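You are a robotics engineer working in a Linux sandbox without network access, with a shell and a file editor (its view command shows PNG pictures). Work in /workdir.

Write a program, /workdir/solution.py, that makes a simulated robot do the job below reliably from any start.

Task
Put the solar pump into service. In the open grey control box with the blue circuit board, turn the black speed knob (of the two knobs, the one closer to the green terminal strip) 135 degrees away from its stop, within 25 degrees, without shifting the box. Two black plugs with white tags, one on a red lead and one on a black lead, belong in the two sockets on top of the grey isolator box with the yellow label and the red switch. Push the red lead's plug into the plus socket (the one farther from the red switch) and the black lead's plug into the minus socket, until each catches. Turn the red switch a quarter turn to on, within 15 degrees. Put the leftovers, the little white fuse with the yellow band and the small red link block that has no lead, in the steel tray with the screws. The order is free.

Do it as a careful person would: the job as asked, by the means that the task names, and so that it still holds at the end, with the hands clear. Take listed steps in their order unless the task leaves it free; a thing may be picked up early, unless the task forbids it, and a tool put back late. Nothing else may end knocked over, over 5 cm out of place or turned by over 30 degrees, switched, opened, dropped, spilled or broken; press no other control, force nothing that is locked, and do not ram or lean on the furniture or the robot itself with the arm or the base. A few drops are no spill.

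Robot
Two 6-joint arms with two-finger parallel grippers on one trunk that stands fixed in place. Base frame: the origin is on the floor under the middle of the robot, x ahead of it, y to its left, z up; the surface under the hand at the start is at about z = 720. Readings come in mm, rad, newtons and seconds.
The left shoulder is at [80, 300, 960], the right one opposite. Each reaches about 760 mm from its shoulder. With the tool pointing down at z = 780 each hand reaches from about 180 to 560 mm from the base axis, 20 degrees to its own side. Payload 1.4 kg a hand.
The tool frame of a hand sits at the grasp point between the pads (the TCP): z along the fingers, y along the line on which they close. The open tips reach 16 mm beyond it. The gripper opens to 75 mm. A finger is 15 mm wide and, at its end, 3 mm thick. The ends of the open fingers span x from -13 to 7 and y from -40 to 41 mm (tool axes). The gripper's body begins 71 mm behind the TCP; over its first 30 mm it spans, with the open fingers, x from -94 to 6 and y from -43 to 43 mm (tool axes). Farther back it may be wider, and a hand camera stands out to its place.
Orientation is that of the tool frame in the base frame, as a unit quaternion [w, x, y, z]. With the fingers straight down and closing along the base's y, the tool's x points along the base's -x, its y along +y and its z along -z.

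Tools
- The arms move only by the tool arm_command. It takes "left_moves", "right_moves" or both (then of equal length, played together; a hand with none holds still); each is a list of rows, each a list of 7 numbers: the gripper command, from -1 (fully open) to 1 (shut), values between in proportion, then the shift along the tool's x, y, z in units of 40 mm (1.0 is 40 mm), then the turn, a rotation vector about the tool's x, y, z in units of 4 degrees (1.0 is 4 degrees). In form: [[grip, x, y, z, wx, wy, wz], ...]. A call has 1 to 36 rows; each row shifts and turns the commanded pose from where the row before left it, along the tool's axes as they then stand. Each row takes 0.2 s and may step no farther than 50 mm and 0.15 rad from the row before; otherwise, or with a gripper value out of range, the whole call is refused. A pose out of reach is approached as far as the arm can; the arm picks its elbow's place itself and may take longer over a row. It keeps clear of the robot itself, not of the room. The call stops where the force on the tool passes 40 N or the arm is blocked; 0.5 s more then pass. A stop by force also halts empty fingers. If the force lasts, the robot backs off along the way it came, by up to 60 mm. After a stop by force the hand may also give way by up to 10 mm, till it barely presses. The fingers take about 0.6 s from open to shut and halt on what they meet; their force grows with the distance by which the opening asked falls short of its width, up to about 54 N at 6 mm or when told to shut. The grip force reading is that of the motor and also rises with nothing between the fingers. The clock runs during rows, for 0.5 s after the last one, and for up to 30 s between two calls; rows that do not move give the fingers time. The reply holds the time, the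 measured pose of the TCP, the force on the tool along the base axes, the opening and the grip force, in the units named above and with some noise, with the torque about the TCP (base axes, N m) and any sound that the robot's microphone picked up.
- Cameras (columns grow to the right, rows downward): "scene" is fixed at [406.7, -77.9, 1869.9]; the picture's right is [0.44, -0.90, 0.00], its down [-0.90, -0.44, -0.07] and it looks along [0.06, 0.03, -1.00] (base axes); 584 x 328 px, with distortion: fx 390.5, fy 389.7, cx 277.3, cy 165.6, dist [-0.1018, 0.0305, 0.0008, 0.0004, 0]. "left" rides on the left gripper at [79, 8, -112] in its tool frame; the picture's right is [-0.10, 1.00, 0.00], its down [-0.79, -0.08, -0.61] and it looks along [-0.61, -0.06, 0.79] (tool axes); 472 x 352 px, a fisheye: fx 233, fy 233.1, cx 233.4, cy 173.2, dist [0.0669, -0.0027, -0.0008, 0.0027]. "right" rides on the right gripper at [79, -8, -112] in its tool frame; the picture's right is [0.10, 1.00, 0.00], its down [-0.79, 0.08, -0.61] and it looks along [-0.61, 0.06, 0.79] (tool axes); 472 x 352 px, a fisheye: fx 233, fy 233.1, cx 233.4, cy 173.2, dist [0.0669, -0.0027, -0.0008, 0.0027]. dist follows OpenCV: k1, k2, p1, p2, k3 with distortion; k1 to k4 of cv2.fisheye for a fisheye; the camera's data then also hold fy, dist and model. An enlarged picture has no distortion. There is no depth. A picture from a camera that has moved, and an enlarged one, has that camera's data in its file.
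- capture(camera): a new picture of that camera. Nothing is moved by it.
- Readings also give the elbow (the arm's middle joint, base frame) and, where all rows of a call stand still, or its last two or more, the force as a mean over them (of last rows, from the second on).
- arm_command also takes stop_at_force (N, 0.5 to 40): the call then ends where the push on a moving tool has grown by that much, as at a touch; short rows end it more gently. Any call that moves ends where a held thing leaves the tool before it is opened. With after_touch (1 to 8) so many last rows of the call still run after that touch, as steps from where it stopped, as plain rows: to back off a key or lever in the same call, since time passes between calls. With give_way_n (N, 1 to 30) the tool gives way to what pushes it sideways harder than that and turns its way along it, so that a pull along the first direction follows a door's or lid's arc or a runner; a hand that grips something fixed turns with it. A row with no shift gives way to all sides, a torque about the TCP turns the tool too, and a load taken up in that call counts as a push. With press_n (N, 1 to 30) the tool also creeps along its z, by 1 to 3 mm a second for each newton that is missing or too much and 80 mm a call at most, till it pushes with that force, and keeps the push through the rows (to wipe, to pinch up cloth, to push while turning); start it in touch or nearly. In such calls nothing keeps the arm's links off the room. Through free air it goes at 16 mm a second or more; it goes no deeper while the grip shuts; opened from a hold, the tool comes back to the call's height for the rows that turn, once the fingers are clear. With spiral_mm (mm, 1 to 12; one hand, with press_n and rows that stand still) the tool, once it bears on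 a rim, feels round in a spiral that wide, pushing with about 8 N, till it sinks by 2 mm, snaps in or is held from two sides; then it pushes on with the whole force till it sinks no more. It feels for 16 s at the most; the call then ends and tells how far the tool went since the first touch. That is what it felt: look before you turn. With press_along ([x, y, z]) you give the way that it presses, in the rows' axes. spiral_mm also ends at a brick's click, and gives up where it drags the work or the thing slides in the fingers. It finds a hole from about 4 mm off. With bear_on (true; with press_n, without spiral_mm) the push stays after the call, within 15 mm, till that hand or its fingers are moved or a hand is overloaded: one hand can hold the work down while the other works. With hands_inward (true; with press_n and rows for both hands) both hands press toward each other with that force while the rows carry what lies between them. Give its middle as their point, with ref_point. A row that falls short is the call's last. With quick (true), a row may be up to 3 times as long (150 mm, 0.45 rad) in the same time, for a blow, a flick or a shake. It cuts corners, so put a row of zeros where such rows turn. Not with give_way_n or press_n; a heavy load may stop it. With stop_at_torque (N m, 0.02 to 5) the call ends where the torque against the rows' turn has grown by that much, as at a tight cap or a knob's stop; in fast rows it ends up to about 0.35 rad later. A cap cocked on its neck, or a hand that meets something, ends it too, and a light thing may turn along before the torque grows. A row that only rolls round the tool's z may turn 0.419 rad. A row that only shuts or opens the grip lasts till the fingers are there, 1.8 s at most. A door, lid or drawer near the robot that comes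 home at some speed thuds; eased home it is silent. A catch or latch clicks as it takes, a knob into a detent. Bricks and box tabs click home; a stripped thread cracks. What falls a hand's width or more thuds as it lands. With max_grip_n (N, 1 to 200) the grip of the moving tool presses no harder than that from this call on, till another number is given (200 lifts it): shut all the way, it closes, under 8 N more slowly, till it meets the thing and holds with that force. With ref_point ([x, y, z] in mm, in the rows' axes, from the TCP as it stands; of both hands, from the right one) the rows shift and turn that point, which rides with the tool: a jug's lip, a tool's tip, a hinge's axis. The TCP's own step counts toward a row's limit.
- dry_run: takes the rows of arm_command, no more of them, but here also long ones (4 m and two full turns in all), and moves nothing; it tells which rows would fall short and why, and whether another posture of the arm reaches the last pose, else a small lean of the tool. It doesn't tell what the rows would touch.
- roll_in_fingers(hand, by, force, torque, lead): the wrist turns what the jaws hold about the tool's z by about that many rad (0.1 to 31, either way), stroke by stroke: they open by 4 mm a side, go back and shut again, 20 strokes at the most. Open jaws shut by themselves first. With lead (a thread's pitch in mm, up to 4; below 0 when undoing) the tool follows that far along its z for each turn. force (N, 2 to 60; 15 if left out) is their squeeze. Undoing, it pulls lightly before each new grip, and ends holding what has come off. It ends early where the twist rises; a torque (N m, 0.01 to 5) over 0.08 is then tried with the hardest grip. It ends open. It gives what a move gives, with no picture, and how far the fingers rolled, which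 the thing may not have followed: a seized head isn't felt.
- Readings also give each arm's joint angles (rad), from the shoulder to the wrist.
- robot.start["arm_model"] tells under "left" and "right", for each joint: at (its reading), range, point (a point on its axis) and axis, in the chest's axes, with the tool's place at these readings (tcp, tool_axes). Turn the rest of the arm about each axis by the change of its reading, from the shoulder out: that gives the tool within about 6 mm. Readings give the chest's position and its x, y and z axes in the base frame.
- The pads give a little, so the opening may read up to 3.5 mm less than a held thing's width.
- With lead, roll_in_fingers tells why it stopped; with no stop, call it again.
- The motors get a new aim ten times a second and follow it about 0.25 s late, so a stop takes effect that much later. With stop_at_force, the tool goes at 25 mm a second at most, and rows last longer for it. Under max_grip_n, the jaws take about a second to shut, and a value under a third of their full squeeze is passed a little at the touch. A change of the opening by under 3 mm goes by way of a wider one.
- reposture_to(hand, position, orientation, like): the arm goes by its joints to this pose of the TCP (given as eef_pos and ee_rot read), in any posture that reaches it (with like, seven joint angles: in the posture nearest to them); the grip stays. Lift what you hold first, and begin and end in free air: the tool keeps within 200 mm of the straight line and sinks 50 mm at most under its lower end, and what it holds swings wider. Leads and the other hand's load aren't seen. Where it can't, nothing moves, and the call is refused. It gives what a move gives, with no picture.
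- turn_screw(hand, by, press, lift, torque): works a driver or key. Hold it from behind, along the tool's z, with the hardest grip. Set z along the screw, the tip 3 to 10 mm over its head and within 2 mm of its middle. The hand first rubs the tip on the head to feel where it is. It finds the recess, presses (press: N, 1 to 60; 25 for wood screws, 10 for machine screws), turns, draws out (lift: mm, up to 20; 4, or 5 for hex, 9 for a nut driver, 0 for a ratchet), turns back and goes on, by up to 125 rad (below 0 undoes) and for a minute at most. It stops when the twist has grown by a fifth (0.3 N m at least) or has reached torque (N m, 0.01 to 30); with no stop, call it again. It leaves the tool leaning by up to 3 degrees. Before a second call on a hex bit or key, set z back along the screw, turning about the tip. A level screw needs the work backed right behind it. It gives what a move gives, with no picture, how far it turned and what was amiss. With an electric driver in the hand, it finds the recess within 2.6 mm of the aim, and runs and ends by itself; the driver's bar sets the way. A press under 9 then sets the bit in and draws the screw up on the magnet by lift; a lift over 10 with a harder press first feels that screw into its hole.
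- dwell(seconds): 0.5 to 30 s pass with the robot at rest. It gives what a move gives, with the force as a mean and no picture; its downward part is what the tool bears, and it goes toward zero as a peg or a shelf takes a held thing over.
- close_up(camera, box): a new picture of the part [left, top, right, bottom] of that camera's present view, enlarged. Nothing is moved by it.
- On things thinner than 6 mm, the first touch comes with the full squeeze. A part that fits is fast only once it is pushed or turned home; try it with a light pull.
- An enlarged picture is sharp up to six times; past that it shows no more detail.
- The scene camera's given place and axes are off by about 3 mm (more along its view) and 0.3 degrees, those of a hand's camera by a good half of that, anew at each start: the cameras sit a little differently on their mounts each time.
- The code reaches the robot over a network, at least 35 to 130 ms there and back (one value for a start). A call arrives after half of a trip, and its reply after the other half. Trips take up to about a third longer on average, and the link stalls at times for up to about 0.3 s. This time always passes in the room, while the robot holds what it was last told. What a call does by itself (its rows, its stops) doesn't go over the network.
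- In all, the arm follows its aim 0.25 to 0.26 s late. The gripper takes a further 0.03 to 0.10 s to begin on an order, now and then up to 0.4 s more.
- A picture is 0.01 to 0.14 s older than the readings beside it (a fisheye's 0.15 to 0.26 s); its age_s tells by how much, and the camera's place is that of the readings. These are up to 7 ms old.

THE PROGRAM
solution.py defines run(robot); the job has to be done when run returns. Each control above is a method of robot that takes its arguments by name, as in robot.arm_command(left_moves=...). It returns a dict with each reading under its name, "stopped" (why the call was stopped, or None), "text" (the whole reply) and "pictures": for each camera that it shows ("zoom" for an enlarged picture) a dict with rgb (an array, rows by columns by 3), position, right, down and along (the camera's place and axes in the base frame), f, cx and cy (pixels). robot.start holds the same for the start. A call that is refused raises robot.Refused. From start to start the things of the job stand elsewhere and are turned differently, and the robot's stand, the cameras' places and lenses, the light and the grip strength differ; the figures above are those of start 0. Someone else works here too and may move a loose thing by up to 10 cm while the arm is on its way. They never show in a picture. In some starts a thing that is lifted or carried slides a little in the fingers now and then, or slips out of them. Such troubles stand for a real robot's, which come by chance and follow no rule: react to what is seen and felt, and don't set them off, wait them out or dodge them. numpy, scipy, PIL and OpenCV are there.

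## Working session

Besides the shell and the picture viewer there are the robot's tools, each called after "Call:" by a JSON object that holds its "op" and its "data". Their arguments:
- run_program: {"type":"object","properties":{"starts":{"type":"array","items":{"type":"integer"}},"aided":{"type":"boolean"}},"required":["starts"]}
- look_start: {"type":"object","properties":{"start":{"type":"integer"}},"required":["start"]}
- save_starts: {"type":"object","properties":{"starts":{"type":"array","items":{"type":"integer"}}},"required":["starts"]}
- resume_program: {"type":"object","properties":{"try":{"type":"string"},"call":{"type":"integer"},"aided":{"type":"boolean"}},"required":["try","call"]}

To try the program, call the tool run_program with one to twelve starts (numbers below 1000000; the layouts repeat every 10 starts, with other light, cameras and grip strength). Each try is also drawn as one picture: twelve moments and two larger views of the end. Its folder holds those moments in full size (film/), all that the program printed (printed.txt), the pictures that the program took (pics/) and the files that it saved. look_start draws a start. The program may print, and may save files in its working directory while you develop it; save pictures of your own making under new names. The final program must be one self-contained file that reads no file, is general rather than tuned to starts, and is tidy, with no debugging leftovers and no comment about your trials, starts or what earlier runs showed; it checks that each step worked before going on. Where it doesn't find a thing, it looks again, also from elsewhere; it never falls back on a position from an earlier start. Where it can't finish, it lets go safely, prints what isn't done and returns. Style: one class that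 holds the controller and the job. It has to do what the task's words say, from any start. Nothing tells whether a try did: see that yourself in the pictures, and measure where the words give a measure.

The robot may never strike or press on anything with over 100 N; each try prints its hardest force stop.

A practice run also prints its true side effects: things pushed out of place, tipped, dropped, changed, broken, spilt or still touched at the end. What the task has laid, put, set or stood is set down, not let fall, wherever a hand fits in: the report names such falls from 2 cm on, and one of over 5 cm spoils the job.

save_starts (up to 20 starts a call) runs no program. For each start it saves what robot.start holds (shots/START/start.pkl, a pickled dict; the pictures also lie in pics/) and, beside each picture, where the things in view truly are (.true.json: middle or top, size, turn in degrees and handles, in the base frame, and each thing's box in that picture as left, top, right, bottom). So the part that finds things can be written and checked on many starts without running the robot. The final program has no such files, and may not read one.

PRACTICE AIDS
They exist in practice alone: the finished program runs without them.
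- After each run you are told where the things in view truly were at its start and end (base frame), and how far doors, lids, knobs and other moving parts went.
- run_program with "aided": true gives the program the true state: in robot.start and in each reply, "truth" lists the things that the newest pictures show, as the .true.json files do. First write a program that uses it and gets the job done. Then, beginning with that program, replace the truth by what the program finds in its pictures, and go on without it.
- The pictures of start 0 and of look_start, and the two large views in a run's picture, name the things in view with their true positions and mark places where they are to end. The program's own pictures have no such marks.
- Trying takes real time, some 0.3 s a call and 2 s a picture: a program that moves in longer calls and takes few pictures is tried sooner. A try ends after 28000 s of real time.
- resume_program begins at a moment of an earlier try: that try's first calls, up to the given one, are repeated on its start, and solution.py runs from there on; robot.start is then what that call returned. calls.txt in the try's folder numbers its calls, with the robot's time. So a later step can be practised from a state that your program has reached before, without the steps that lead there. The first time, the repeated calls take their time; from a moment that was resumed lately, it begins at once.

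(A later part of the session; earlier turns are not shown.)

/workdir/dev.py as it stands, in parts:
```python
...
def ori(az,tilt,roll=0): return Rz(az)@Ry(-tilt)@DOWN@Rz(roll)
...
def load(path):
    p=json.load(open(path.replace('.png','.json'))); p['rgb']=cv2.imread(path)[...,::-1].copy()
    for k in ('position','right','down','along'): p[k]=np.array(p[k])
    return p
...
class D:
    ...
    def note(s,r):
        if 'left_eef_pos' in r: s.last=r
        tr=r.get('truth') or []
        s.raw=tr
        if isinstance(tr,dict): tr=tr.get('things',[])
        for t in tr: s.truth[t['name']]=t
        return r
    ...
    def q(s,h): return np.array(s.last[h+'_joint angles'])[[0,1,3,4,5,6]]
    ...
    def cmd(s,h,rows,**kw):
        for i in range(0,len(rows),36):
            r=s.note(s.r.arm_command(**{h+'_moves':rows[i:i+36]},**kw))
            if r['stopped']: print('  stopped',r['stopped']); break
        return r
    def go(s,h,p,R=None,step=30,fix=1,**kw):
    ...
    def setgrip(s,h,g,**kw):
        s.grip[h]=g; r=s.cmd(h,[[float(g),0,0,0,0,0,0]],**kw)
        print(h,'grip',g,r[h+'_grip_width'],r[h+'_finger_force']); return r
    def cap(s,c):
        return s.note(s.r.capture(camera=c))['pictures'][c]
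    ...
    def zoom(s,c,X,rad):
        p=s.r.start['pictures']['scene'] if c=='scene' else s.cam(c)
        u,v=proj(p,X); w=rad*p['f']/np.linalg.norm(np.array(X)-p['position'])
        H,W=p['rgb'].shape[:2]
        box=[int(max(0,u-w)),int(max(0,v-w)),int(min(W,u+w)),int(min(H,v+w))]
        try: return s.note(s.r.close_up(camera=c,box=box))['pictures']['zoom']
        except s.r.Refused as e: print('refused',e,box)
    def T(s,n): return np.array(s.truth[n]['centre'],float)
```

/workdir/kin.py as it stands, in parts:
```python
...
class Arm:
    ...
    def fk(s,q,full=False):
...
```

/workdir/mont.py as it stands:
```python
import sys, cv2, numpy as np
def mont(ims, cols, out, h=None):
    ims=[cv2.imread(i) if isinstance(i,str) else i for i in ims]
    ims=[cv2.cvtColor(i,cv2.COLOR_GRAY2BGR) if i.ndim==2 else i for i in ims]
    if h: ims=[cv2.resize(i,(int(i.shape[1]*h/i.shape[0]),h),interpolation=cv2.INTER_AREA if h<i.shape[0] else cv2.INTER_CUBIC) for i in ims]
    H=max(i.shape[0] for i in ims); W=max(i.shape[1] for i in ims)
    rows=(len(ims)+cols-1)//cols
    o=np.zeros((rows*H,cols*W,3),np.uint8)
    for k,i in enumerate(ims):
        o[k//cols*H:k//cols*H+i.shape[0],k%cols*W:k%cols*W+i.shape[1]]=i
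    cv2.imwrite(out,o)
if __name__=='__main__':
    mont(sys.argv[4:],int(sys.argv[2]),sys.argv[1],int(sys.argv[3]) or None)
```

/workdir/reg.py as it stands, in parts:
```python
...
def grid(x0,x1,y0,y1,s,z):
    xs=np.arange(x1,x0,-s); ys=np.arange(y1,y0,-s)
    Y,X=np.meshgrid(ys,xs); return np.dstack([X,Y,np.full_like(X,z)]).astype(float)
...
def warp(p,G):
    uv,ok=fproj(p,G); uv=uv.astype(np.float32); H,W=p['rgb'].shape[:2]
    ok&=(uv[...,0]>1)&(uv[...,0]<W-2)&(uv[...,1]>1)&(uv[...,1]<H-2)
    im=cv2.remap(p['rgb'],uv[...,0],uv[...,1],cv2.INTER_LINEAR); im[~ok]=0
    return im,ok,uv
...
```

```bash
cd /workdir; cat > ba.py <<'EOF'
from dev import *
import kin
from reg import moved, grid, warp, fproj
from scipy.optimize import least_squares
np.set_printoptions(precision=2,suppress=True,linewidth=200,floatmode='fixed',sign=' ')
sift=cv2.SIFT_create(contrastThreshold=0.02,edgeThreshold=6)
def feats(p,hand):
    G=grid(130,860,-600,700,1.0,735); im,ok,uv=warp(p,G)
    if hand:
        ok&=np.linalg.norm(G-p['position'],axis=2)<450
        ok&=~((uv[...,1]>125)&(np.abs(uv[...,0]-236)<np.minimum(175,70+(uv[...,1]-125)*1.1)))
    ii,jj=np.where(ok)
    if len(ii)<100: return None
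    sl=np.s_[ii.min():ii.max(),jj.min():jj.max()]
    im,ok,uv,G=im[sl],ok[sl],uv[sl],G[sl]
    g=np.log(cv2.cvtColor(im,cv2.COLOR_RGB2GRAY).astype(np.float32)+15)
    w=ok.astype(np.float32); g=(g-cv2.GaussianBlur(g*w,(0,0),15)/(cv2.GaussianBlur(w,(0,0),15)+1e-6))*w
    g=np.clip(128+110*g,0,255).astype(np.uint8)
    kp=sift.detect(g,cv2.erode(ok.astype(np.uint8),np.ones((11,11),np.uint8)))
    kp=list({(round(k.pt[0],1),round(k.pt[1],1)):k for k in kp if 2.2<k.size<16}.values())
    if len(kp)<3: return None
    for k in kp: k.angle=0
    kp,des=sift.compute(g,kp)
    pt=np.array([k.pt for k in kp])-0.25
    X=G[0,0]+np.c_[-pt[:,1],-pt[:,0],0*pt[:,0]]
    d=X-p['position']; d/=np.linalg.norm(d,axis=1)[:,None]
    des=np.sqrt(des/des.sum(1)[:,None])
    return X,d,des
def match(a,b):
    S=a[2]@b[2].T; S[np.linalg.norm(a[0][:,None]-b[0][None],axis=2)>90]=0
    j=S.argmax(1); i=np.arange(len(j)); s1=S[i,j].copy(); mut=S.argmax(0)[j]==i; S[i,j]=0; s2=S.max(1)
    ok=mut&((1-s1)<0.55*(1-s2))&(s1>0.9)
    return i[ok],j[ok]
if __name__=='__main__':
    dn=sys.argv[1]; data=pickle.load(open(dn+'/data.pkl','rb'))
    V=[dict(h='scene',p=p) for p in data['map']]+[dict(h=h,r=r,p=p) for h,r,p in data['views']]
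    for v in V: v['F']=feats(v['p'],v['h']!='scene')
    V=[v for v in V if v['F'] is not None]
    print([len(v['F'][0]) for v in V])
    M=[]
    for a in range(len(V)):
        for b in range(a+1,len(V)):
            if V[b]['h']=='scene': continue
            i,j=match(V[a]['F'],V[b]['F'])
            if len(i)>=5: M+= [(a,b,*V[a]['F'][1][ii],*V[b]['F'][1][jj]) for ii,jj in zip(i,j)]
    M=np.array(M); print(len(M), 'scene matches',sum(V[int(a)]['h']=='scene' for a in M[:,0]))
    for v in V: del v['F']; v['p']={k:x for k,x in v['p'].items() if k!='rgb'}
    pickle.dump((V,M,data['start']),open(dn+'/m.pkl','wb'))
EOF
time python3 ba.py runs/004_start4; python3 ba.py runs/004_start0
cat > ba2.py <<'EOF'
from dev import *
import kin
from scipy.optimize import least_squares
np.set_printoptions(precision=2,suppress=True,linewidth=200,floatmode='fixed',sign=' ')
V,M,start=pickle.load(open(sys.argv[1]+'/m.pkl','rb'))
rng=np.random.default_rng(0)
key=M[:,0]*1000+M[:,1]; keep=[]
for k in np.unique(key):
    ii=np.where(key==k)[0]; keep+=list(rng.permutation(ii)[:12])
M=M[keep]; a=M[:,0].astype(int); b=M[:,1].astype(int); print(len(M))
NP=6+60
Jv=np.zeros((len(V),6,NP)); C=np.array([v['p']['position'] for v in V])
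for n,v in enumerate(V):
    if v['h']=='scene': Jv[n,:3,:3]=np.radians(np.eye(3)); Jv[n,3:,3:6]=np.eye(3); continue
    h=v['h']; arm=kin.Arm(start,h); q=np.array(v['r'][h+'_joint angles'])[[0,1,3,4,5,6]]; v['q']=q
    P,R,pts,ax=arm.fk(q,True); g=np.array([0,0,-1.])
    ms=[(1,(pts[1]+pts[2])/2,1.2),(2,(pts[2]+pts[3])/2,1.0),(3,pts[4],0.45),(4,pts[5],0.4),(5,P-R@[-10,0,110],0.7)]
    tau=np.array([sum(m*np.cross(c-pts[j],g)@ax[j] for k,c,m in ms if k>=j) for j in range(6)])*9.81e-3
    v['tau']=tau
    J=np.radians(np.vstack([ax.T,np.cross(ax,C[n]-pts).T])); o=6+30*(h=='left'); v['J']=J; v['R']=R; v['P']=P
    Jv[n,:,o:o+6]=J; Jv[n,:,o+6:o+12]=J*tau; Jv[n,:3,o+12:o+15]=np.radians(R); Jv[n,3:,o+15:o+18]=R
    Jv[n,:,o+18:o+24]=J*(q-[0,.5,1.5,1,1.57,0])
    Jv[n,:3,o+24:o+27]=np.radians(np.eye(3)); Jv[n,3:,o+24:o+27]=np.radians(np.cross(np.eye(3),C[n]-pts[0]).T); Jv[n,3:,o+27:o+30]=np.eye(3)
def geo(D):
    Rm=Rot.from_rotvec(D[:,:3]).as_matrix(); c=C+D[:,3:]
    da=np.einsum('nij,nj->ni',Rm[a],M[:,2:5]); db=np.einsum('nij,nj->ni',Rm[b],M[:,5:8]); base=c[b]-c[a]
    n1=np.cross(base,da); n2=np.cross(base,db); e=(n1*db).sum(1)
    r=e/np.sqrt((n1**2).sum(1)*1+(n2**2).sum(1)*np.where(C[a,2]>1500,0.08,1)+1e-6)*233
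    n=np.cross(da,db); t=(np.cross(base,db)*n).sum(1)/((n*n).sum(1)+1e-12); X=c[a]+da*t[:,None]
    return r,X,np.linalg.norm(n,axis=1)
ok=np.linalg.norm(C[a]-C[b],axis=1)>25; M=M[ok];a=a[ok];b=b[ok]
x=np.zeros(NP)
for mode in ('','c','cb','cs','csb'):
    t=1e-4
    sig=np.r_[[.3]*3,[3,3,5],np.tile(np.r_[[3]*6,[1 if 'c' in mode else t]*6,[.2]*3,[2]*3,[1 if 's' in mode else t]*6,[.5 if 'b' in mode else t]*3,[3 if 'b' in mode else t]*3],2)]
    x=np.where(sig<1e-3,0,x)
    for sc in ((6,2,0.7,0.3) if mode=='' else (0.3,)):
        def f(y):
            r=geo(Jv@(y*sig))[0]; return np.r_[np.sign(r)*np.sqrt(np.log1p((r/sc)**2)),y]
        s=least_squares(f,x/sig,max_nfev=25); x=s.x*sig
    r,X,ang=geo(Jv@x); good=(abs(r)<0.7)&(ang>0.3)
    hs=np.histogram(X[good,2],np.arange(700,740,1.0)); zt=hs[1][hs[0].argmax()]+.5
    pl=good&(abs(X[:,2]-zt)<5); co=np.linalg.lstsq(np.c_[X[pl,:2]-[400,0],np.ones(pl.sum())],X[pl,2],rcond=None)[0]
    print(mode,'cost',round(s.cost),'med',np.median(abs(r)).round(3),'scene',x[:6],'table',np.degrees(co[:2]),co[2].round(1))
    if mode in('','c','csb'):
      for k in range(2):
        y=x[6+k*30:36+k*30]; print('  off',y[:6],'comp',y[6:12],'cam',y[12:18]); 
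        if 's' in mode: print('     scale',y[18:24],'base',y[24:])
pickle.dump((x,Jv,M,C,V),open(sys.argv[1]+'/fit.pkl','wb'))
EOF
time python3 ba2.py runs/004_start4; python3 ba2.py runs/004_start0
```

```text
[25, 37, 36, 24, 18, 22, 37, 202, 196, 15, 248, 127, 176, 409, 96, 197, 326, 114, 105, 110, 128, 236, 106, 205, 95, 91, 77, 130, 189, 135, 141, 123, 150, 233, 137, 367, 154, 158, 161, 104, 242, 102, 140, 174, 147, 60, 159, 80, 327, 577, 128, 117, 124, 145, 134, 111, 111, 93, 100, 96, 88, 374, 217, 230, 232, 129, 568, 262, 639, 716, 670, 171, 463, 404, 390, 389, 402, 128, 341]
9237 scene matches 1142
[34, 52, 45, 15, 34, 88, 148, 291, 364, 208, 154, 202, 346, 525, 281, 184, 447, 103, 210, 212, 209, 418, 188, 329, 110, 121, 119, 199, 222, 128, 233, 241, 259, 370, 201, 533, 251, 257, 247, 49, 195, 140, 272, 299, 284, 77, 254, 524, 243, 559, 111, 105, 118, 170, 111, 132, 362, 371, 367, 113, 183, 418, 273, 268, 290, 145, 624, 425, 541, 603, 525, 139, 458, 353, 320, 330, 314, 166, 345]
6811 scene matches 758
6521
 cost 5726 med 0.464 scene [ 0.19  0.61 -0.81  0.74  3.70  6.21] table [ 0.15 -0.12] 721.8
  off [-1.09  1.24  0.62  0.43  0.04 -1.34] comp [ 0.00 -0.00  0.00  0.00 -0.00  0.00] cam [-0.08 -0.06  0.01  2.46 -1.43 -7.57]
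  off [ 1.47  1.08  0.69 -2.06  1.53  0.76] comp [ 0.00  0.00  0.00  0.00  0.00 -0.00] cam [-0.07 -0.50  0.04  1.48 -2.01 -6.16]
c cost 5570 med 0.434 scene [-0.05  0.83 -0.69  4.49 10.47  4.45] table [ 0.18 -0.21] 714.9
  off [-0.84  1.89 -0.59  0.18  0.26 -1.25] comp [ 0.00 -0.04  0.21  0.02 -0.25  0.90] cam [-0.16 -0.08  0.02  2.95 -1.64 -4.48]
  off [ 1.22  0.05  2.10 -2.29  1.51  0.77] comp [-0.00  0.04 -0.17  0.81  0.86 -1.02] cam [-0.10 -0.22  0.04  1.70 -2.00  0.62]
cb cost 5542 med 0.427 scene [ 0.14  0.54 -0.17 -0.96  3.82  3.63] table [ 0.29 -0.28] 718.9
cs cost 5507 med 0.423 scene [ 0.02  0.74 -0.70  3.36  8.19  0.43] table [ 0.16 -0.20] 712.9
csb cost 5469 med 0.417 scene [ 0.12  0.50 -0.28  0.18  2.50 -3.72] table [ 0.35 -0.18] 720.7
  off [-0.33  2.28  0.28 -0.12  0.32 -1.24] comp [-0.00 -0.02  0.11  0.25 -0.14  1.15] cam [-0.18 -0.13  0.01  2.18 -1.55 -2.88]
     scale [-0.14 -0.61 -0.51 -0.14 -0.54  0.07] base [ 0.40 -1.16 -0.01  0.84 -0.60 -0.70]
  off [ 0.93 -1.99  2.13 -1.54  1.54  0.74] comp [-0.00  0.26 -0.27  1.08  1.22 -0.40] cam [-0.10 -0.29  0.05  2.19 -2.25  6.15]
     scale [-0.13 -1.35 -0.02 -0.10 -1.06  0.09] base [-0.31 -0.32 -0.03 -1.03 -1.90  2.04]
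4140
 cost 3821 med 0.475 scene [-0.18 -0.17  2.27  4.36  5.73  4.72] table [ 0.34 -0.12] 726.8
  off [ 1.86  1.07 -0.53 -3.15 -0.77 -2.24] comp [-0.00  0.00  0.00  0.00 -0.00 -0.00] cam [-0.10 -0.23  0.01  0.79  0.10 -6.49]
  off [-2.10  0.82  1.38  0.31  0.50 -0.55] comp [-0.00  0.00  0.00  0.00  0.00  0.00] cam [-0.01 -0.26 -0.00 -0.72  0.00 -4.36]
c cost 3743 med 0.455 scene [-0.22 -0.12  2.32  3.15  6.63  1.31] table [ 0.25 -0.12] 726.4
  off [ 2.00 -1.03  0.17 -3.35 -0.74 -2.16] comp [-0.00  0.08  0.08  0.42  0.25  0.16] cam [ 0.03 -0.06 -0.02  0.38  1.08 -1.72]
  off [-2.03 -0.69  2.26  0.51  0.51 -0.50] comp [ 0.00  0.08 -0.08  0.36  0.63  0.56] cam [-0.08 -0.13  0.00 -0.80 -0.50 -0.63]
cb cost 3701 med 0.446 scene [-0.55 -0.15  0.55  1.40  0.64  1.63] table [ 0.45 -0.12] 724.6
cs cost 3689 med 0.444 scene [-0.21 -0.09  2.05  5.13  4.29 -4.91] table [ 0.32 -0.15] 725.9
csb cost 3658 med 0.435 scene [-0.51 -0.09  0.62  2.69  0.72 -4.61] table [ 0.07 -0.01] 730.8
  off [ 0.34  1.35 -1.33 -2.65 -0.72 -2.20] comp [-0.00 -0.16  0.29 -0.12 -0.31 -0.83] cam [ 0.04 -0.27 -0.02 -0.88  1.16  0.93]
     scale [-0.27  0.97 -0.81 -1.26 -1.17 -0.10] base [-0.10 -0.62  0.01 -9.44  0.30  0.27]
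  off [-0.07  1.39  0.75  0.40  0.54 -0.53] comp [ 0.00 -0.02  0.13  0.03  0.50  0.59] cam [-0.00 -0.32 -0.01 -0.81 -0.19  1.97]
     scale [-0.45 -0.11 -0.43 -0.57 -0.53  0.11] base [-0.48 -1.05  0.00  6.75 -1.02  1.39]
real	0m17.070s
user	0m27.142s
sys	0m1.518s

real	0m18.579s
user	0m35.093s
sys	0m0.197s
```

```bash
cd /workdir; cat > ba3.py <<'EOF'
from dev import *
import scipy.sparse as sp
np.set_printoptions(precision=2,suppress=True,linewidth=200,floatmode='fixed',sign=' ')
x,Jv,M,C,V=pickle.load(open(sys.argv[1]+'/fit.pkl','rb'))
a=M[:,0].astype(int); b=M[:,1].astype(int); n=len(V); NP=66
def geo(Da,Db):
    da=Rot.from_rotvec(Da[:,:3]).apply(M[:,2:5]); db=Rot.from_rotvec(Db[:,:3]).apply(M[:,5:8]); base=C[b]+Db[:,3:]-C[a]-Da[:,3:]
    n1=np.cross(base,da); n2=np.cross(base,db); e=(n1*db).sum(1)
    return e/np.sqrt((n1**2).sum(1)*1+(n2**2).sum(1)*np.where(C[a,2]>1500,0.08,1)+1e-6)*233
J=np.zeros((n,6,NP+6*n)); J[:,:,:NP]=Jv
for i,v in enumerate(V):
    if v['h']!='scene': J[i,:,NP+6*i:NP+6*i+6]=v['J']
t=1e-4
sig=np.r_[[.3]*3,[3,3,5],np.tile(np.r_[[3]*6,[.3]*6,[.2]*3,[2]*3,[t]*6,[.5]*3,[5]*3],2),[0.2]*(6*n)]
x=np.r_[np.where(sig[:NP]<1e-3,0,x),np.zeros(6*n)]
for it in range(25):
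    D=J@x; Da,Db=D[a],D[b]; r=geo(Da,Db); G=sp.lil_matrix((len(r),6*n)); rows=np.arange(len(r))
    for k in range(6):
        e=np.zeros(6); e[k]=1e-5 if k<3 else 1e-3
        G[rows,a*6+k]=(geo(Da+e,Db)-r)/e[k]; G[rows,b*6+k]=(geo(Da,Db+e)-r)/e[k]
    G=G.tocsr(); sc=max(0.3,2*0.7**it); w=1/(sc**2+r**2); Jf=J.reshape(6*n,-1)
    H=Jf.T@(G.T@sp.diags(w)@G).toarray()@Jf+np.diag(1/sig**2)
    x=x-np.linalg.solve(H,Jf.T@(G.T@(w*r))+x/sig**2)
print('med',np.median(abs(r)),x[:6])
for k in range(2):
    y=x[6+k*30:36+k*30]; print('  off',y[:6],'comp',y[6:12],'cam',y[12:18],'base',y[24:])
sd=np.sqrt(np.diag(np.linalg.inv(H)))[NP:].reshape(n,6); dq=x[NP:].reshape(n,6)
hv=[i for i in range(n) if V[i]['h']!='scene']
print('rms',dq[hv].std(0),'sd',np.median(sd[hv],0))
dirs=np.array([np.sign(V[i]['q']-V[i-1].get('q',V[i]['q'])) for i in hv]); taus=np.array([np.sign(V[i]['tau']) for i in hv])
print('corr dir',(dq[hv]*dirs).mean(0),'corr tau',(dq[hv]*(taus-taus.mean(0))).mean(0))
E=np.array([ (lambda d:np.r_[np.degrees(d[:3]),d[3:]+np.cross(d[:3],V[i]['P']-C[i])])(V[i]['J']@dq[i]) for i in hv]); print('resid at tcp',E.std(0))
D=J@x
for h in('right','left'):
    E=np.array([ (lambda d:np.r_[np.degrees(d[:3]),d[3:]+np.cross(d[:3],V[i]['P']-C[i])])(D[i]) for i in hv if V[i]['h']==h]); print(h,'total',E.mean(0),E.std(0))
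EOF
python3 ba3.py runs/004_start4; python3 ba3.py runs/004_start0
```

```text
med 0.23131913351075464 [ 0.17  0.51 -0.13 -0.09  1.96  3.78]
  off [-0.16  1.31 -0.48  0.94  0.31 -1.13] comp [ 0.00  0.00  0.12  0.26  0.02 -0.03] cam [-0.17  0.02  0.03  1.92 -1.57 -1.87] base [ 0.22 -0.92 -0.00  4.38 -2.77 -4.86]
  off [ 0.64  1.41 -1.03 -1.51  1.76  0.73] comp [ 0.00 -0.02  0.22  0.09  0.21 -0.09] cam [-0.04 -0.17  0.05  0.03 -2.43  1.71] base [-0.24 -0.46 -0.02 -4.14 -2.64  1.07]
rms [ 0.10  0.07  0.05  0.07  0.09  0.06] sd [ 0.11  0.12  0.15  0.13  0.12  0.12]
corr dir [-0.02 -0.01  0.00 -0.02 -0.03  0.00] corr tau [ 0.00  0.00  0.00  0.01  0.00 -0.01]
resid at tcp [ 0.09  0.09  0.13  0.43  0.67  0.47]
right total [-0.78  1.25  0.85 -2.27 -7.55 -7.19] [ 0.79  0.40  0.14  2.11  2.57  2.19]
left total [ 1.12 -1.29  0.31  0.81 -4.86 -4.38] [ 0.38  0.47  0.33  2.08  2.03  1.32]
med 0.23229317849992165 [-0.27 -0.05  0.44  2.30 -1.42  4.53]
  off [ 0.17 -0.08 -0.05 -3.82 -0.66 -2.20] comp [ 0.00  0.03  0.09  0.17  0.09  0.07] cam [-0.19 -0.12 -0.00  0.70 -0.28 -2.76] base [ -0.00  -0.31   0.00 -13.58   1.07  -0.64]
  off [-0.13 -1.10  0.84  0.76  0.66 -0.50] comp [ 0.00  0.05  0.18  0.07  0.08 -0.04] cam [-0.09  0.09  0.02 -2.85 -0.96  0.68] base [ 0.38 -0.33  0.00  7.20  2.87 -3.89]
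rms [ 0.11  0.06  0.04  0.05  0.06  0.07] sd [ 0.11  0.14  0.15  0.14  0.13  0.13]
corr dir [-0.03  0.00 -0.01 -0.01 -0.01 -0.00] corr tau [ 0.00  0.00  0.00  0.00 -0.00  0.01]
resid at tcp [ 0.06  0.06  0.16  0.42  0.75  0.40]
right total [ 1.07 -3.35  2.44 -2.78  5.92  2.42] [ 0.82  0.38  0.17  2.49  3.14  2.66]
left total [ 1.74  1.04 -0.25 -0.53  9.50 -7.69] [ 0.51  0.48  0.19  1.88  3.12  1.56]
```

```bash
cd /workdir; grep -o "err \[[^]]*\] \[[^]]*\]" runs/004_start0/log.txt | head -14; cat > solution.py <<'EOF'
import sys; sys.path.insert(0,'/workdir')
from dev import *
import kin, builtins, dev
def run(robot):
    log=open('log.txt','w')
    P=lambda *a: builtins.print(*a,file=log,flush=True)
    dev.print=P
    d=D(robot)
    def show(t,r,h='right'): P(t,r['t'],r[h+'_eef_pos'],np.degrees(d.q(h)),r[h+'_force'],r.get(h+'_mean force'),r['stopped'])
    d.go('right',[330,-60,850],ori(0,0),fix=0)
    d.go('left',[330,200,880],ori(-60,20),fix=0)
    d.cap('left')
    d.zoom('left',[330,-60,920],130)
    d.go('left',[330,300,950],ori(0,0),fix=0)
    for i in range(8): show('y+.5',d.cmd('right',[[-1,0,0.0125,0,0,0,0]]))
    for i in range(8): show('y-.5',d.cmd('right',[[-1,0,-0.0125,0,0,0,0]]))
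    for i in range(3): show('zero',d.cmd('right',[[-1,0,0,0,0,0,0]]))
    for i in range(6): show('z+.5',d.cmd('right',[[-1,0,0,0.0125,0,0,0]]))
    d.go('right',[330,-100,760],ori(0,0))
    for g in (-1,0,1):
        d.setgrip('right',g)
        r=d.cmd('right',[[g,0,0,0.1,0,0,0]]*10,stop_at_force=6); show('touch',r)
        if g==-1: P([l for l in r['text'].split('\n') if not l.startswith(('left','chest'))])
        show('dwell',d.note(robot.dwell(seconds=0.5)))
        show('zero',d.cmd('right',[[g,0,0,0,0,0,0]]))
        for i in range(3): show('z+2',d.cmd('right',[[g,0,0,0.05,0,0,0]]))
        for i in range(5): show('z-2',d.cmd('right',[[g,0,0,-0.05,0,0,0]]))
        d.go('right',[330,-100,760],ori(0,0))
    d.setgrip('right',0)
    d.go('right',[330,-60,850],ori(0,0,-90),fix=0)
    d.go('left',[330,200,880],ori(-60,20),fix=0)
    d.zoom('left',[330,-60,920],130)
EOF
```

```text
err [-1.7  3.6  0. ] [0.07 0.36 0.25]
err [-0.2 -2.4 -0.1] [-0.29  0.5   0.26]
err [-0.1 -4.6  2.3] [ 0.11  0.11 -0.34]
err [-1.57  0.59  0.18] [-0.51  0.07 -0.01]
err [2.45 0.37 4.7 ] [ 0.83 -0.78  0.43]
err [ 0.5   1.56 -3.42] [-0.78  0.74 -0.56]
err [-1.48 -0.95  0.96] [0.1  0.21 0.55]
err [-2.18  0.05  2.56] [-0.24 -0.9  -0.12]
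err [ 3.42  0.65 -2.34] [ 0.22  0.99 -0.6 ]
err [-0.18 -0.85  1.06] [ 0.24 -0.05 -0.14]
err [-2.48  0.05  0.36] [-0.46 -1.22  1.01]
err [-0.75 -1.7   2.65] [ 0.28  0.59 -0.68]
err [ 6.15  3.62 -1.33] [ 0.13 -0.48  0.74]
err [-1.69 -6.56  2.31] [ 0.08 -0.14 -0.81]
```

Call:
{"op": "run_program", "data": {"starts": [0], "aided": true}}

```text
start 0: the program ran to its end; ended at 80 s after 78 calls; force stops 0; side effects: none; picture: runs/005_start0/film.png
truly, at the start (base frame, mm): speed knob middle [592.0, 239.0, 773.0], turned to 0.0 degrees (shut 0.0, open 270.0); plus array plug middle [419.0, -21.0, 729.0], turned 0.0 degrees; array isolator box middle [680.0, -230.0, 780.0], turned -90.0 degrees; minus array plug middle [451.0, 220.0, 729.0], turned 171.0 degrees; isolator switch middle [665.0, -278.0, 794.0], turned to 0.0 degrees (shut 0.0, open 90.0); yellow-banded suspect fuse middle [216.0, 2.0, 725.0], turned -177.0 degrees; screw tray middle [274.0, -308.0, 728.0], turned 163.0 degrees; tank sensor link middle [214.0, -30.0, 727.0], turned -90.0 degrees; sensor gland nut middle [489.0, 276.0, 767.0], turned to 0.0 degrees (shut 0.0, open 180.0); pump gland nut middle [492.0, 308.0, 767.0], turned to 0.0 degrees (shut 0.0, open 180.0); solar gland nut middle [502.0, 342.0, 767.0], turned to 0.0 degrees (shut 0.0, open 180.0); battery gland nut middle [509.0, 366.0, 767.0], turned to 0.0 degrees (shut 0.0, open 180.0); knurled cover screw middle [281.0, -273.0, 728.0], turned -148.0 degrees; knurled cover screw middle [274.0, -295.0, 728.0], turned -148.0 degrees; knurled cover screw middle [268.0, -317.0, 728.0], turned -148.0 degrees; knurled cover screw middle [261.0, -339.0, 728.0], turned -148.0 degrees
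truly, at the end (base frame, mm): speed knob middle [592.0, 239.0, 773.0], turned to 0.0 degrees (shut 0.0, open 270.0); plus array plug middle [419.0, -21.0, 729.0], turned 0.0 degrees; array isolator box middle [680.0, -230.0, 780.0], turned -90.0 degrees; minus array plug middle [451.0, 220.0, 729.0], turned 171.0 degrees; isolator switch middle [665.0, -278.0, 794.0], turned to 0.0 degrees (shut 0.0, open 90.0); yellow-banded suspect fuse middle [216.0, 2.0, 725.0], turned -177.0 degrees; screw tray middle [274.0, -308.0, 728.0], turned 163.0 degrees; tank sensor link middle [214.0, -30.0, 727.0], turned -90.0 degrees; sensor gland nut middle [489.0, 276.0, 767.0], turned to 0.0 degrees (shut 0.0, open 180.0); pump gland nut middle [492.0, 308.0, 767.0], turned to 0.0 degrees (shut 0.0, open 180.0); P+ fork lug middle [475.0, -155.0, 724.0], turned 114.0 degrees; solar gland nut middle [502.0, 342.0, 767.0], turned to 0.0 degrees (shut 0.0, open 180.0); knurled cover screw middle [281.0, -273.0, 728.0], turned -148.0 degrees; COM2 terminal screw middle [560.0, 268.0, 766.0], turned to 0.0 degrees (shut 0.0, open 360.0); battery gland nut middle [509.0, 366.0, 767.0], turned to 0.0 degrees (shut 0.0, open 180.0); COM1 terminal screw middle [562.0, 277.0, 766.0], turned to 0.0 degrees (shut 0.0, open 360.0)
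truly, parts that move: speed knob turns from 0 (shut) to 270 (open) degrees: 0 at the start, 0 to 0 on the way, 0 at the end; isolator switch turns from 0 (shut) to 90 (open) degrees: 0 at the start, 0 to 0 on the way, 0 at the end; sensor gland nut turns from 0 (shut) to 180 (open) degrees: 0 at the start, 0 to 0 on the way, 0 at the end; pump gland nut turns from 0 (shut) to 180 (open) degrees: 0 at the start, 0 to 0 on the way, 0 at the end; solar gland nut turns from 0 (shut) to 180 (open) degrees: 0 at the start, 0 to 0 on the way, 0 at the end; battery gland nut turns from 0 (shut) to 180 (open) degrees: 0 at the start, 0 to 0 on the way, 0 at the end; COM2 terminal screw turns from 0 (shut) to 360 (open) degrees: 0 at the start, 0 to 0 on the way, 0 at the end; COM1 terminal screw turns from 0 (shut) to 360 (open) degrees: 0 at the start, 0 to 0 on the way, 0 at the end
```

```bash
cd /workdir; R=$(ls -d runs/* | tail -1); cut -c1-420 $R/log.txt | grep -v "^left go" | sed 's/None//g; s/  */ /g'; python3 mont.py v/a.png 3 0 $(ls $R/pics/*.png | tail -n +4)
```

```text
right go [330. -60. 850.] err [-2.5 1.3 2.5] [ 0. 0.23 -0.11] F [-3.3, -1.3, 1.5] q [38. 32. 93. 55. 90. 38.]
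y+.5 8.6 [327.9, -58.7, 852.5] [37.7 32.03 92.99 55.18 89.9 37.82] [-2.9, -1.5, 0.7] 
y+.5 9.4 [328.0, -58.6, 852.0] [37.7 32.09 92.88 55.18 89.9 37.82] [-4.4, -1.7, -1.1] 
y+.5 10.2 [328.2, -58.5, 852.0] [37.7 32.09 92.88 55.18 89.9 37.82] [-4.0, -1.9, -0.7] 
y+.5 11.1 [328.2, -58.5, 852.0] [37.7 32.09 92.88 55.18 89.9 37.82] [-3.7, -2.2, 0.7] 
y+.5 12.0 [328.2, -58.4, 852.0] [37.7 32.09 92.88 55.18 89.9 37.82] [-4.9, -3.5, 0.3] 
y+.5 12.8 [328.3, -57.7, 852.3] [37.82 32.09 92.82 55.12 89.9 37.82] [-1.9, -2.8, 0.7] 
y+.5 13.6 [328.3, -57.6, 852.3] [37.82 32.09 92.82 55.12 89.9 37.82] [-1.7, -1.3, 1.6] 
y+.5 14.5 [328.2, -57.6, 852.0] [37.82 32.2 92.82 55.12 89.9 37.82] [-2.3, -2.7, 0.4] 
y-.5 15.3 [328.2, -57.5, 852.0] [37.82 32.2 92.82 55.12 89.9 37.82] [-2.3, -3.1, 0.2] 
y-.5 16.1 [328.3, -57.5, 852.0] [37.82 32.2 92.82 55.12 89.9 37.82] [-2.5, -2.2, 1.0] 
y-.5 16.9 [328.5, -57.8, 852.0] [37.7 32.2 92.82 55.12 89.9 37.82] [-1.0, -1.1, 1.7] 
y-.5 17.8 [328.6, -57.9, 852.0] [37.7 32.2 92.82 55.12 89.9 37.82] [-2.1, 0.1, 1.4] 
y-.5 18.6 [328.6, -57.9, 852.0] [37.7 32.2 92.82 55.12 89.9 37.82] [-1.3, -0.3, 0.3] 
y-.5 19.5 [329.2, -58.2, 852.0] [37.59 32.2 92.82 55. 89.9 37.7 ] [1.6, 1.6, 0.4] 
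y-.5 20.3 [329.2, -58.2, 851.9] [37.59 32.2 92.82 55. 89.9 37.7 ] [-0.3, 1.2, 1.8] 
y-.5 21.1 [329.1, -58.3, 851.8] [37.59 32.2 92.82 55. 89.9 37.7 ] [-0.2, 0.3, 0.7] 
zero 21.9 [329.1, -58.3, 851.8] [37.59 32.2 92.82 55. 89.9 37.7 ] [0.6, 0.6, 1.2] [0.4, 0.95, 0.52] 
zero 22.8 [329.1, -58.3, 851.8] [37.59 32.2 92.82 55. 89.9 37.7 ] [0.5, 1.7, 0.5] [0.27, 0.94, 0.59] 
zero 23.6 [329.1, -58.4, 851.8] [37.59 32.2 92.82 55. 89.9 37.7 ] [0.7, 0.6, 0.0] [0.24, 0.93, 0.78] 
z+.5 24.4 [329.1, -58.4, 851.8] [37.59 32.2 92.82 55. 89.9 37.7 ] [0.9, 0.7, 2.0] 
z+.5 25.2 [329.6, -58.0, 851.5] [37.59 32.2 92.88 54.77 89.9 37.7 ] [0.7, 1.3, 0.9] 
z+.5 26.1 [329.0, -58.3, 850.9] [37.59 32.2 93.11 54.72 89.9 37.7 ] [0.7, 1.7, 0.9] 
z+.5 26.9 [329.2, -58.3, 850.8] [37.59 32.2 92.99 54.72 89.9 37.7 ] [0.3, 0.5, 1.1] 
z+.5 27.7 [329.3, -58.5, 849.6] [37.59 32.2 93.39 54.37 89.9 37.7 ] [0.6, 0.3, 1.2] 
z+.5 28.5 [329.4, -58.6, 849.5] [37.59 32.2 93.28 54.37 89.9 37.7 ] [-0.7, 0.4, 1.2] 
right go [ 330. -100. 760.] err [-0.3 -2. -1.8] [-0.23 0.11 0. ] F [-1.4, -0.1, 3.1] q [ 32. 38. 107. 34. 90. 32.]
right grip -1 75.0 0.0
 stopped stopped in row 9 (right hand): the force on the tool changed by as much as was asked; the commanded pose now lies on the row's line, as far along as the tool got
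touch 34.0 [328.6, -101.6, 737.2] [ 32.37 41.83 107.37 31.51 90.13 32.37] [1.8, -0.1, 0.4] stopped in row 9 (right hand): the force on the tool changed by as much as was asked; the commanded pose now lies on the row's line, as far along as the tool got
['t: 34.0', 'right_eef_pos: [328.6, -101.6, 737.2]', 'right_ee_rot: [-0.004, 0.0, 1.0, -0.003]', 'right_force: [1.8, -0.1, 0.4]', 'right_wrist_torque: [-0.14, 0.03, 0.03]', 'right_grip_width: 75.0', 'right_finger_force: 0.0', 'right_joint angles: [0.565, 0.73, 0.0, 1.874, 0.55, 1.573, 0.565]', 'right_elbow: [225.1, -195.0, 1157.1]', "right joints allow a turn about the tool's z of: [1.396, -2.793]", "stopped in row 9
dwell 35.1 [328.2, -101.3, 737.3] [ 32.49 41.83 107.37 31.51 90.13 32.37] [0.9, -0.5, 0.5] [-0.21, -0.36, 0.52] 
zero 35.9 [328.2, -101.2, 737.3] [ 32.49 41.83 107.37 31.51 90.13 32.37] [0.0, -0.7, 0.2] [-0.31, -0.39, -0.17] 
z+2 36.8 [328.1, -101.1, 737.2] [ 32.49 41.83 107.37 31.51 90.13 32.37] [-1.6, -0.8, 0.8] 
z+2 37.6 [328.3, -101.4, 737.1] [ 32.49 41.83 107.31 31.51 90.13 32.37] [-2.2, -1.2, 2.6] 
z+2 38.4 [328.1, -101.4, 736.9] [ 32.49 41.88 107.31 31.51 90.13 32.37] [-3.0, -2.4, 5.6] 
z-2 39.3 [328.2, -101.5, 737.1] [ 32.49 41.83 107.31 31.51 90.13 32.37] [-0.7, -1.0, 2.1] 
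z-2 40.1 [328.4, -101.8, 737.1] [ 32.49 41.83 107.31 31.51 90.13 32.37] [-0.5, -1.2, 2.1] 
z-2 40.9 [328.8, -101.9, 737.2] [ 32.37 41.83 107.31 31.63 90.13 32.31] [-0.1, -0.4, 0.5] 
z-2 41.7 [328.5, -102.1, 737.4] [ 32.37 41.83 107.31 31.68 90.13 32.31] [0.4, 1.2, -1.0] 
z-2 42.5 [327.2, -103.0, 737.7] [ 32.37 41.83 107.31 32.03 90.13 32.31] [0.3, 0.2, -1.8] 
right go [ 330. -100. 760.] err [0.8 0.9 1.9] [ 0.23 -0.23 0.11] F [5.2, 3.0, -2.2] q [ 32. 38. 107. 35. 90. 32.]
right grip 0 38.0 0.0
 stopped stopped in row 10 (right hand): the force on the tool changed by as much as was asked; the commanded pose now lies on the row's line, as far along as the tool got
touch 48.3 [334.1, -97.2, 737.0] [ 32.49 41.6 107.6 29.62 89.9 32.37] [0.1, -0.2, 0.9] stopped in row 10 (right hand): the force on the tool changed by as much as was asked; the commanded pose now lies on the row's line, as far along as the tool got
dwell 49.4 [334.1, -97.2, 736.9] [ 32.49 41.6 107.6 29.62 89.9 32.37] [0.0, -0.6, 0.7] [-0.25, -0.06, 0.07] 
zero 50.2 [334.1, -97.2, 736.9] [ 32.49 41.6 107.6 29.62 89.9 32.37] [0.1, 0.6, -0.4] [0.06, -0.29, 0.21] 
z+2 51.0 [334.5, -97.1, 736.8] [ 32.49 41.6 107.6 29.51 89.9 32.37] [-1.1, -0.8, 0.9] 
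z+2 51.9 [334.5, -96.3, 736.8] [ 32.49 41.6 107.6 29.51 89.9 32.49] [0.2, -0.7, 1.9] 
z+2 52.7 [334.7, -96.5, 736.8] [ 32.49 41.6 107.6 29.51 89.9 32.37] [-1.4, -1.3, 3.5] 
z-2 53.6 [334.6, -96.4, 736.9] [ 32.49 41.6 107.6 29.51 89.9 32.49] [-2.2, -1.6, 2.6] 
z-2 54.4 [334.7, -96.5, 736.9] [ 32.49 41.6 107.6 29.51 89.9 32.37] [-1.2, -1.3, 1.0] 
z-2 55.3 [334.7, -96.5, 737.0] [ 32.49 41.6 107.6 29.51 89.9 32.37] [-0.3, -0.4, 0.0] 
z-2 56.1 [334.3, -96.8, 737.1] [ 32.49 41.6 107.6 29.62 89.9 32.37] [0.0, 0.4, -0.9] 
z-2 56.9 [333.4, -97.5, 737.2] [ 32.49 41.48 107.6 29.79 89.9 32.37] [1.8, 0.9, -2.0] 
right go [ 330. -100. 760.] err [0.7 0. 1.7] [0.11 0.11 0. ] F [-2.3, -0.7, -1.6] q [ 32. 38. 107. 35. 90. 32.]
right grip 1 0.0 41.9
 stopped stopped in row 10 (right hand): the force on the tool changed by as much as was asked; the commanded pose now lies on the row's line, as far along as the tool got
touch 62.3 [336.0, -96.4, 735.9] [ 32.37 42.11 106.8 30.02 89.9 32.37] [-0.7, -0.2, -0.3] stopped in row 10 (right hand): the force on the tool changed by as much as was asked; the commanded pose now lies on the row's line, as far along as the tool got
dwell 63.4 [336.0, -96.4, 735.9] [ 32.37 42.11 106.8 29.91 89.9 32.37] [0.8, 0.4, 1.0] [0.04, -0.11, 0.44] 
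zero 64.3 [336.0, -96.4, 735.9] [ 32.37 42.11 106.8 29.91 89.9 32.37] [0.2, -1.0, 0.7] [-0.26, -0.35, 0.16] 
z+2 65.1 [336.2, -96.7, 735.8] [ 32.37 42.23 106.8 29.91 89.9 32.37] [-0.8, 0.5, 1.4] 
z+2 65.9 [336.1, -96.5, 735.7] [ 32.37 42.23 106.8 29.91 89.9 32.37] [-0.8, -0.1, 2.6] 
z+2 66.7 [336.1, -96.5, 735.7] [ 32.37 42.23 106.8 29.91 89.9 32.37] [-1.0, -0.5, 4.5] 
z-2 67.6 [336.3, -96.7, 735.8] [ 32.31 42.11 106.8 30.02 89.9 32.37] [-1.0, 0.5, 2.1] 
z-2 68.4 [336.1, -96.4, 735.8] [ 32.37 42.23 106.8 30.02 89.9 32.49] [-0.3, -0.8, 1.4] 
z-2 69.3 [336.0, -96.4, 735.9] [ 32.37 42.11 106.8 30.02 89.9 32.37] [-0.7, 0.4, 0.4] 
z-2 70.1 [335.6, -96.6, 736.1] [ 32.37 42.11 106.8 30.08 89.9 32.37] [0.9, 0.0, -0.6] 
z-2 70.9 [335.1, -96.9, 736.1] [ 32.37 42.11 106.8 30.31 89.9 32.37] [-0.4, -0.7, -1.5] 
right go [ 330. -100. 760.] err [-1.8 -2. 0. ] [-0.46 0.34 0.11] F [-1.5, -1.4, -1.3] q [ 32. 38. 107. 35. 90. 32.]
right grip 0 38.0 0.0
right go [330. -60. 850.] err [ 1. -1. -2.8] [ 0. 0. -0.65] F [-2.2, -1.8, -3.9] q [ 46. 32. 94. 54. 90. -43.]
```

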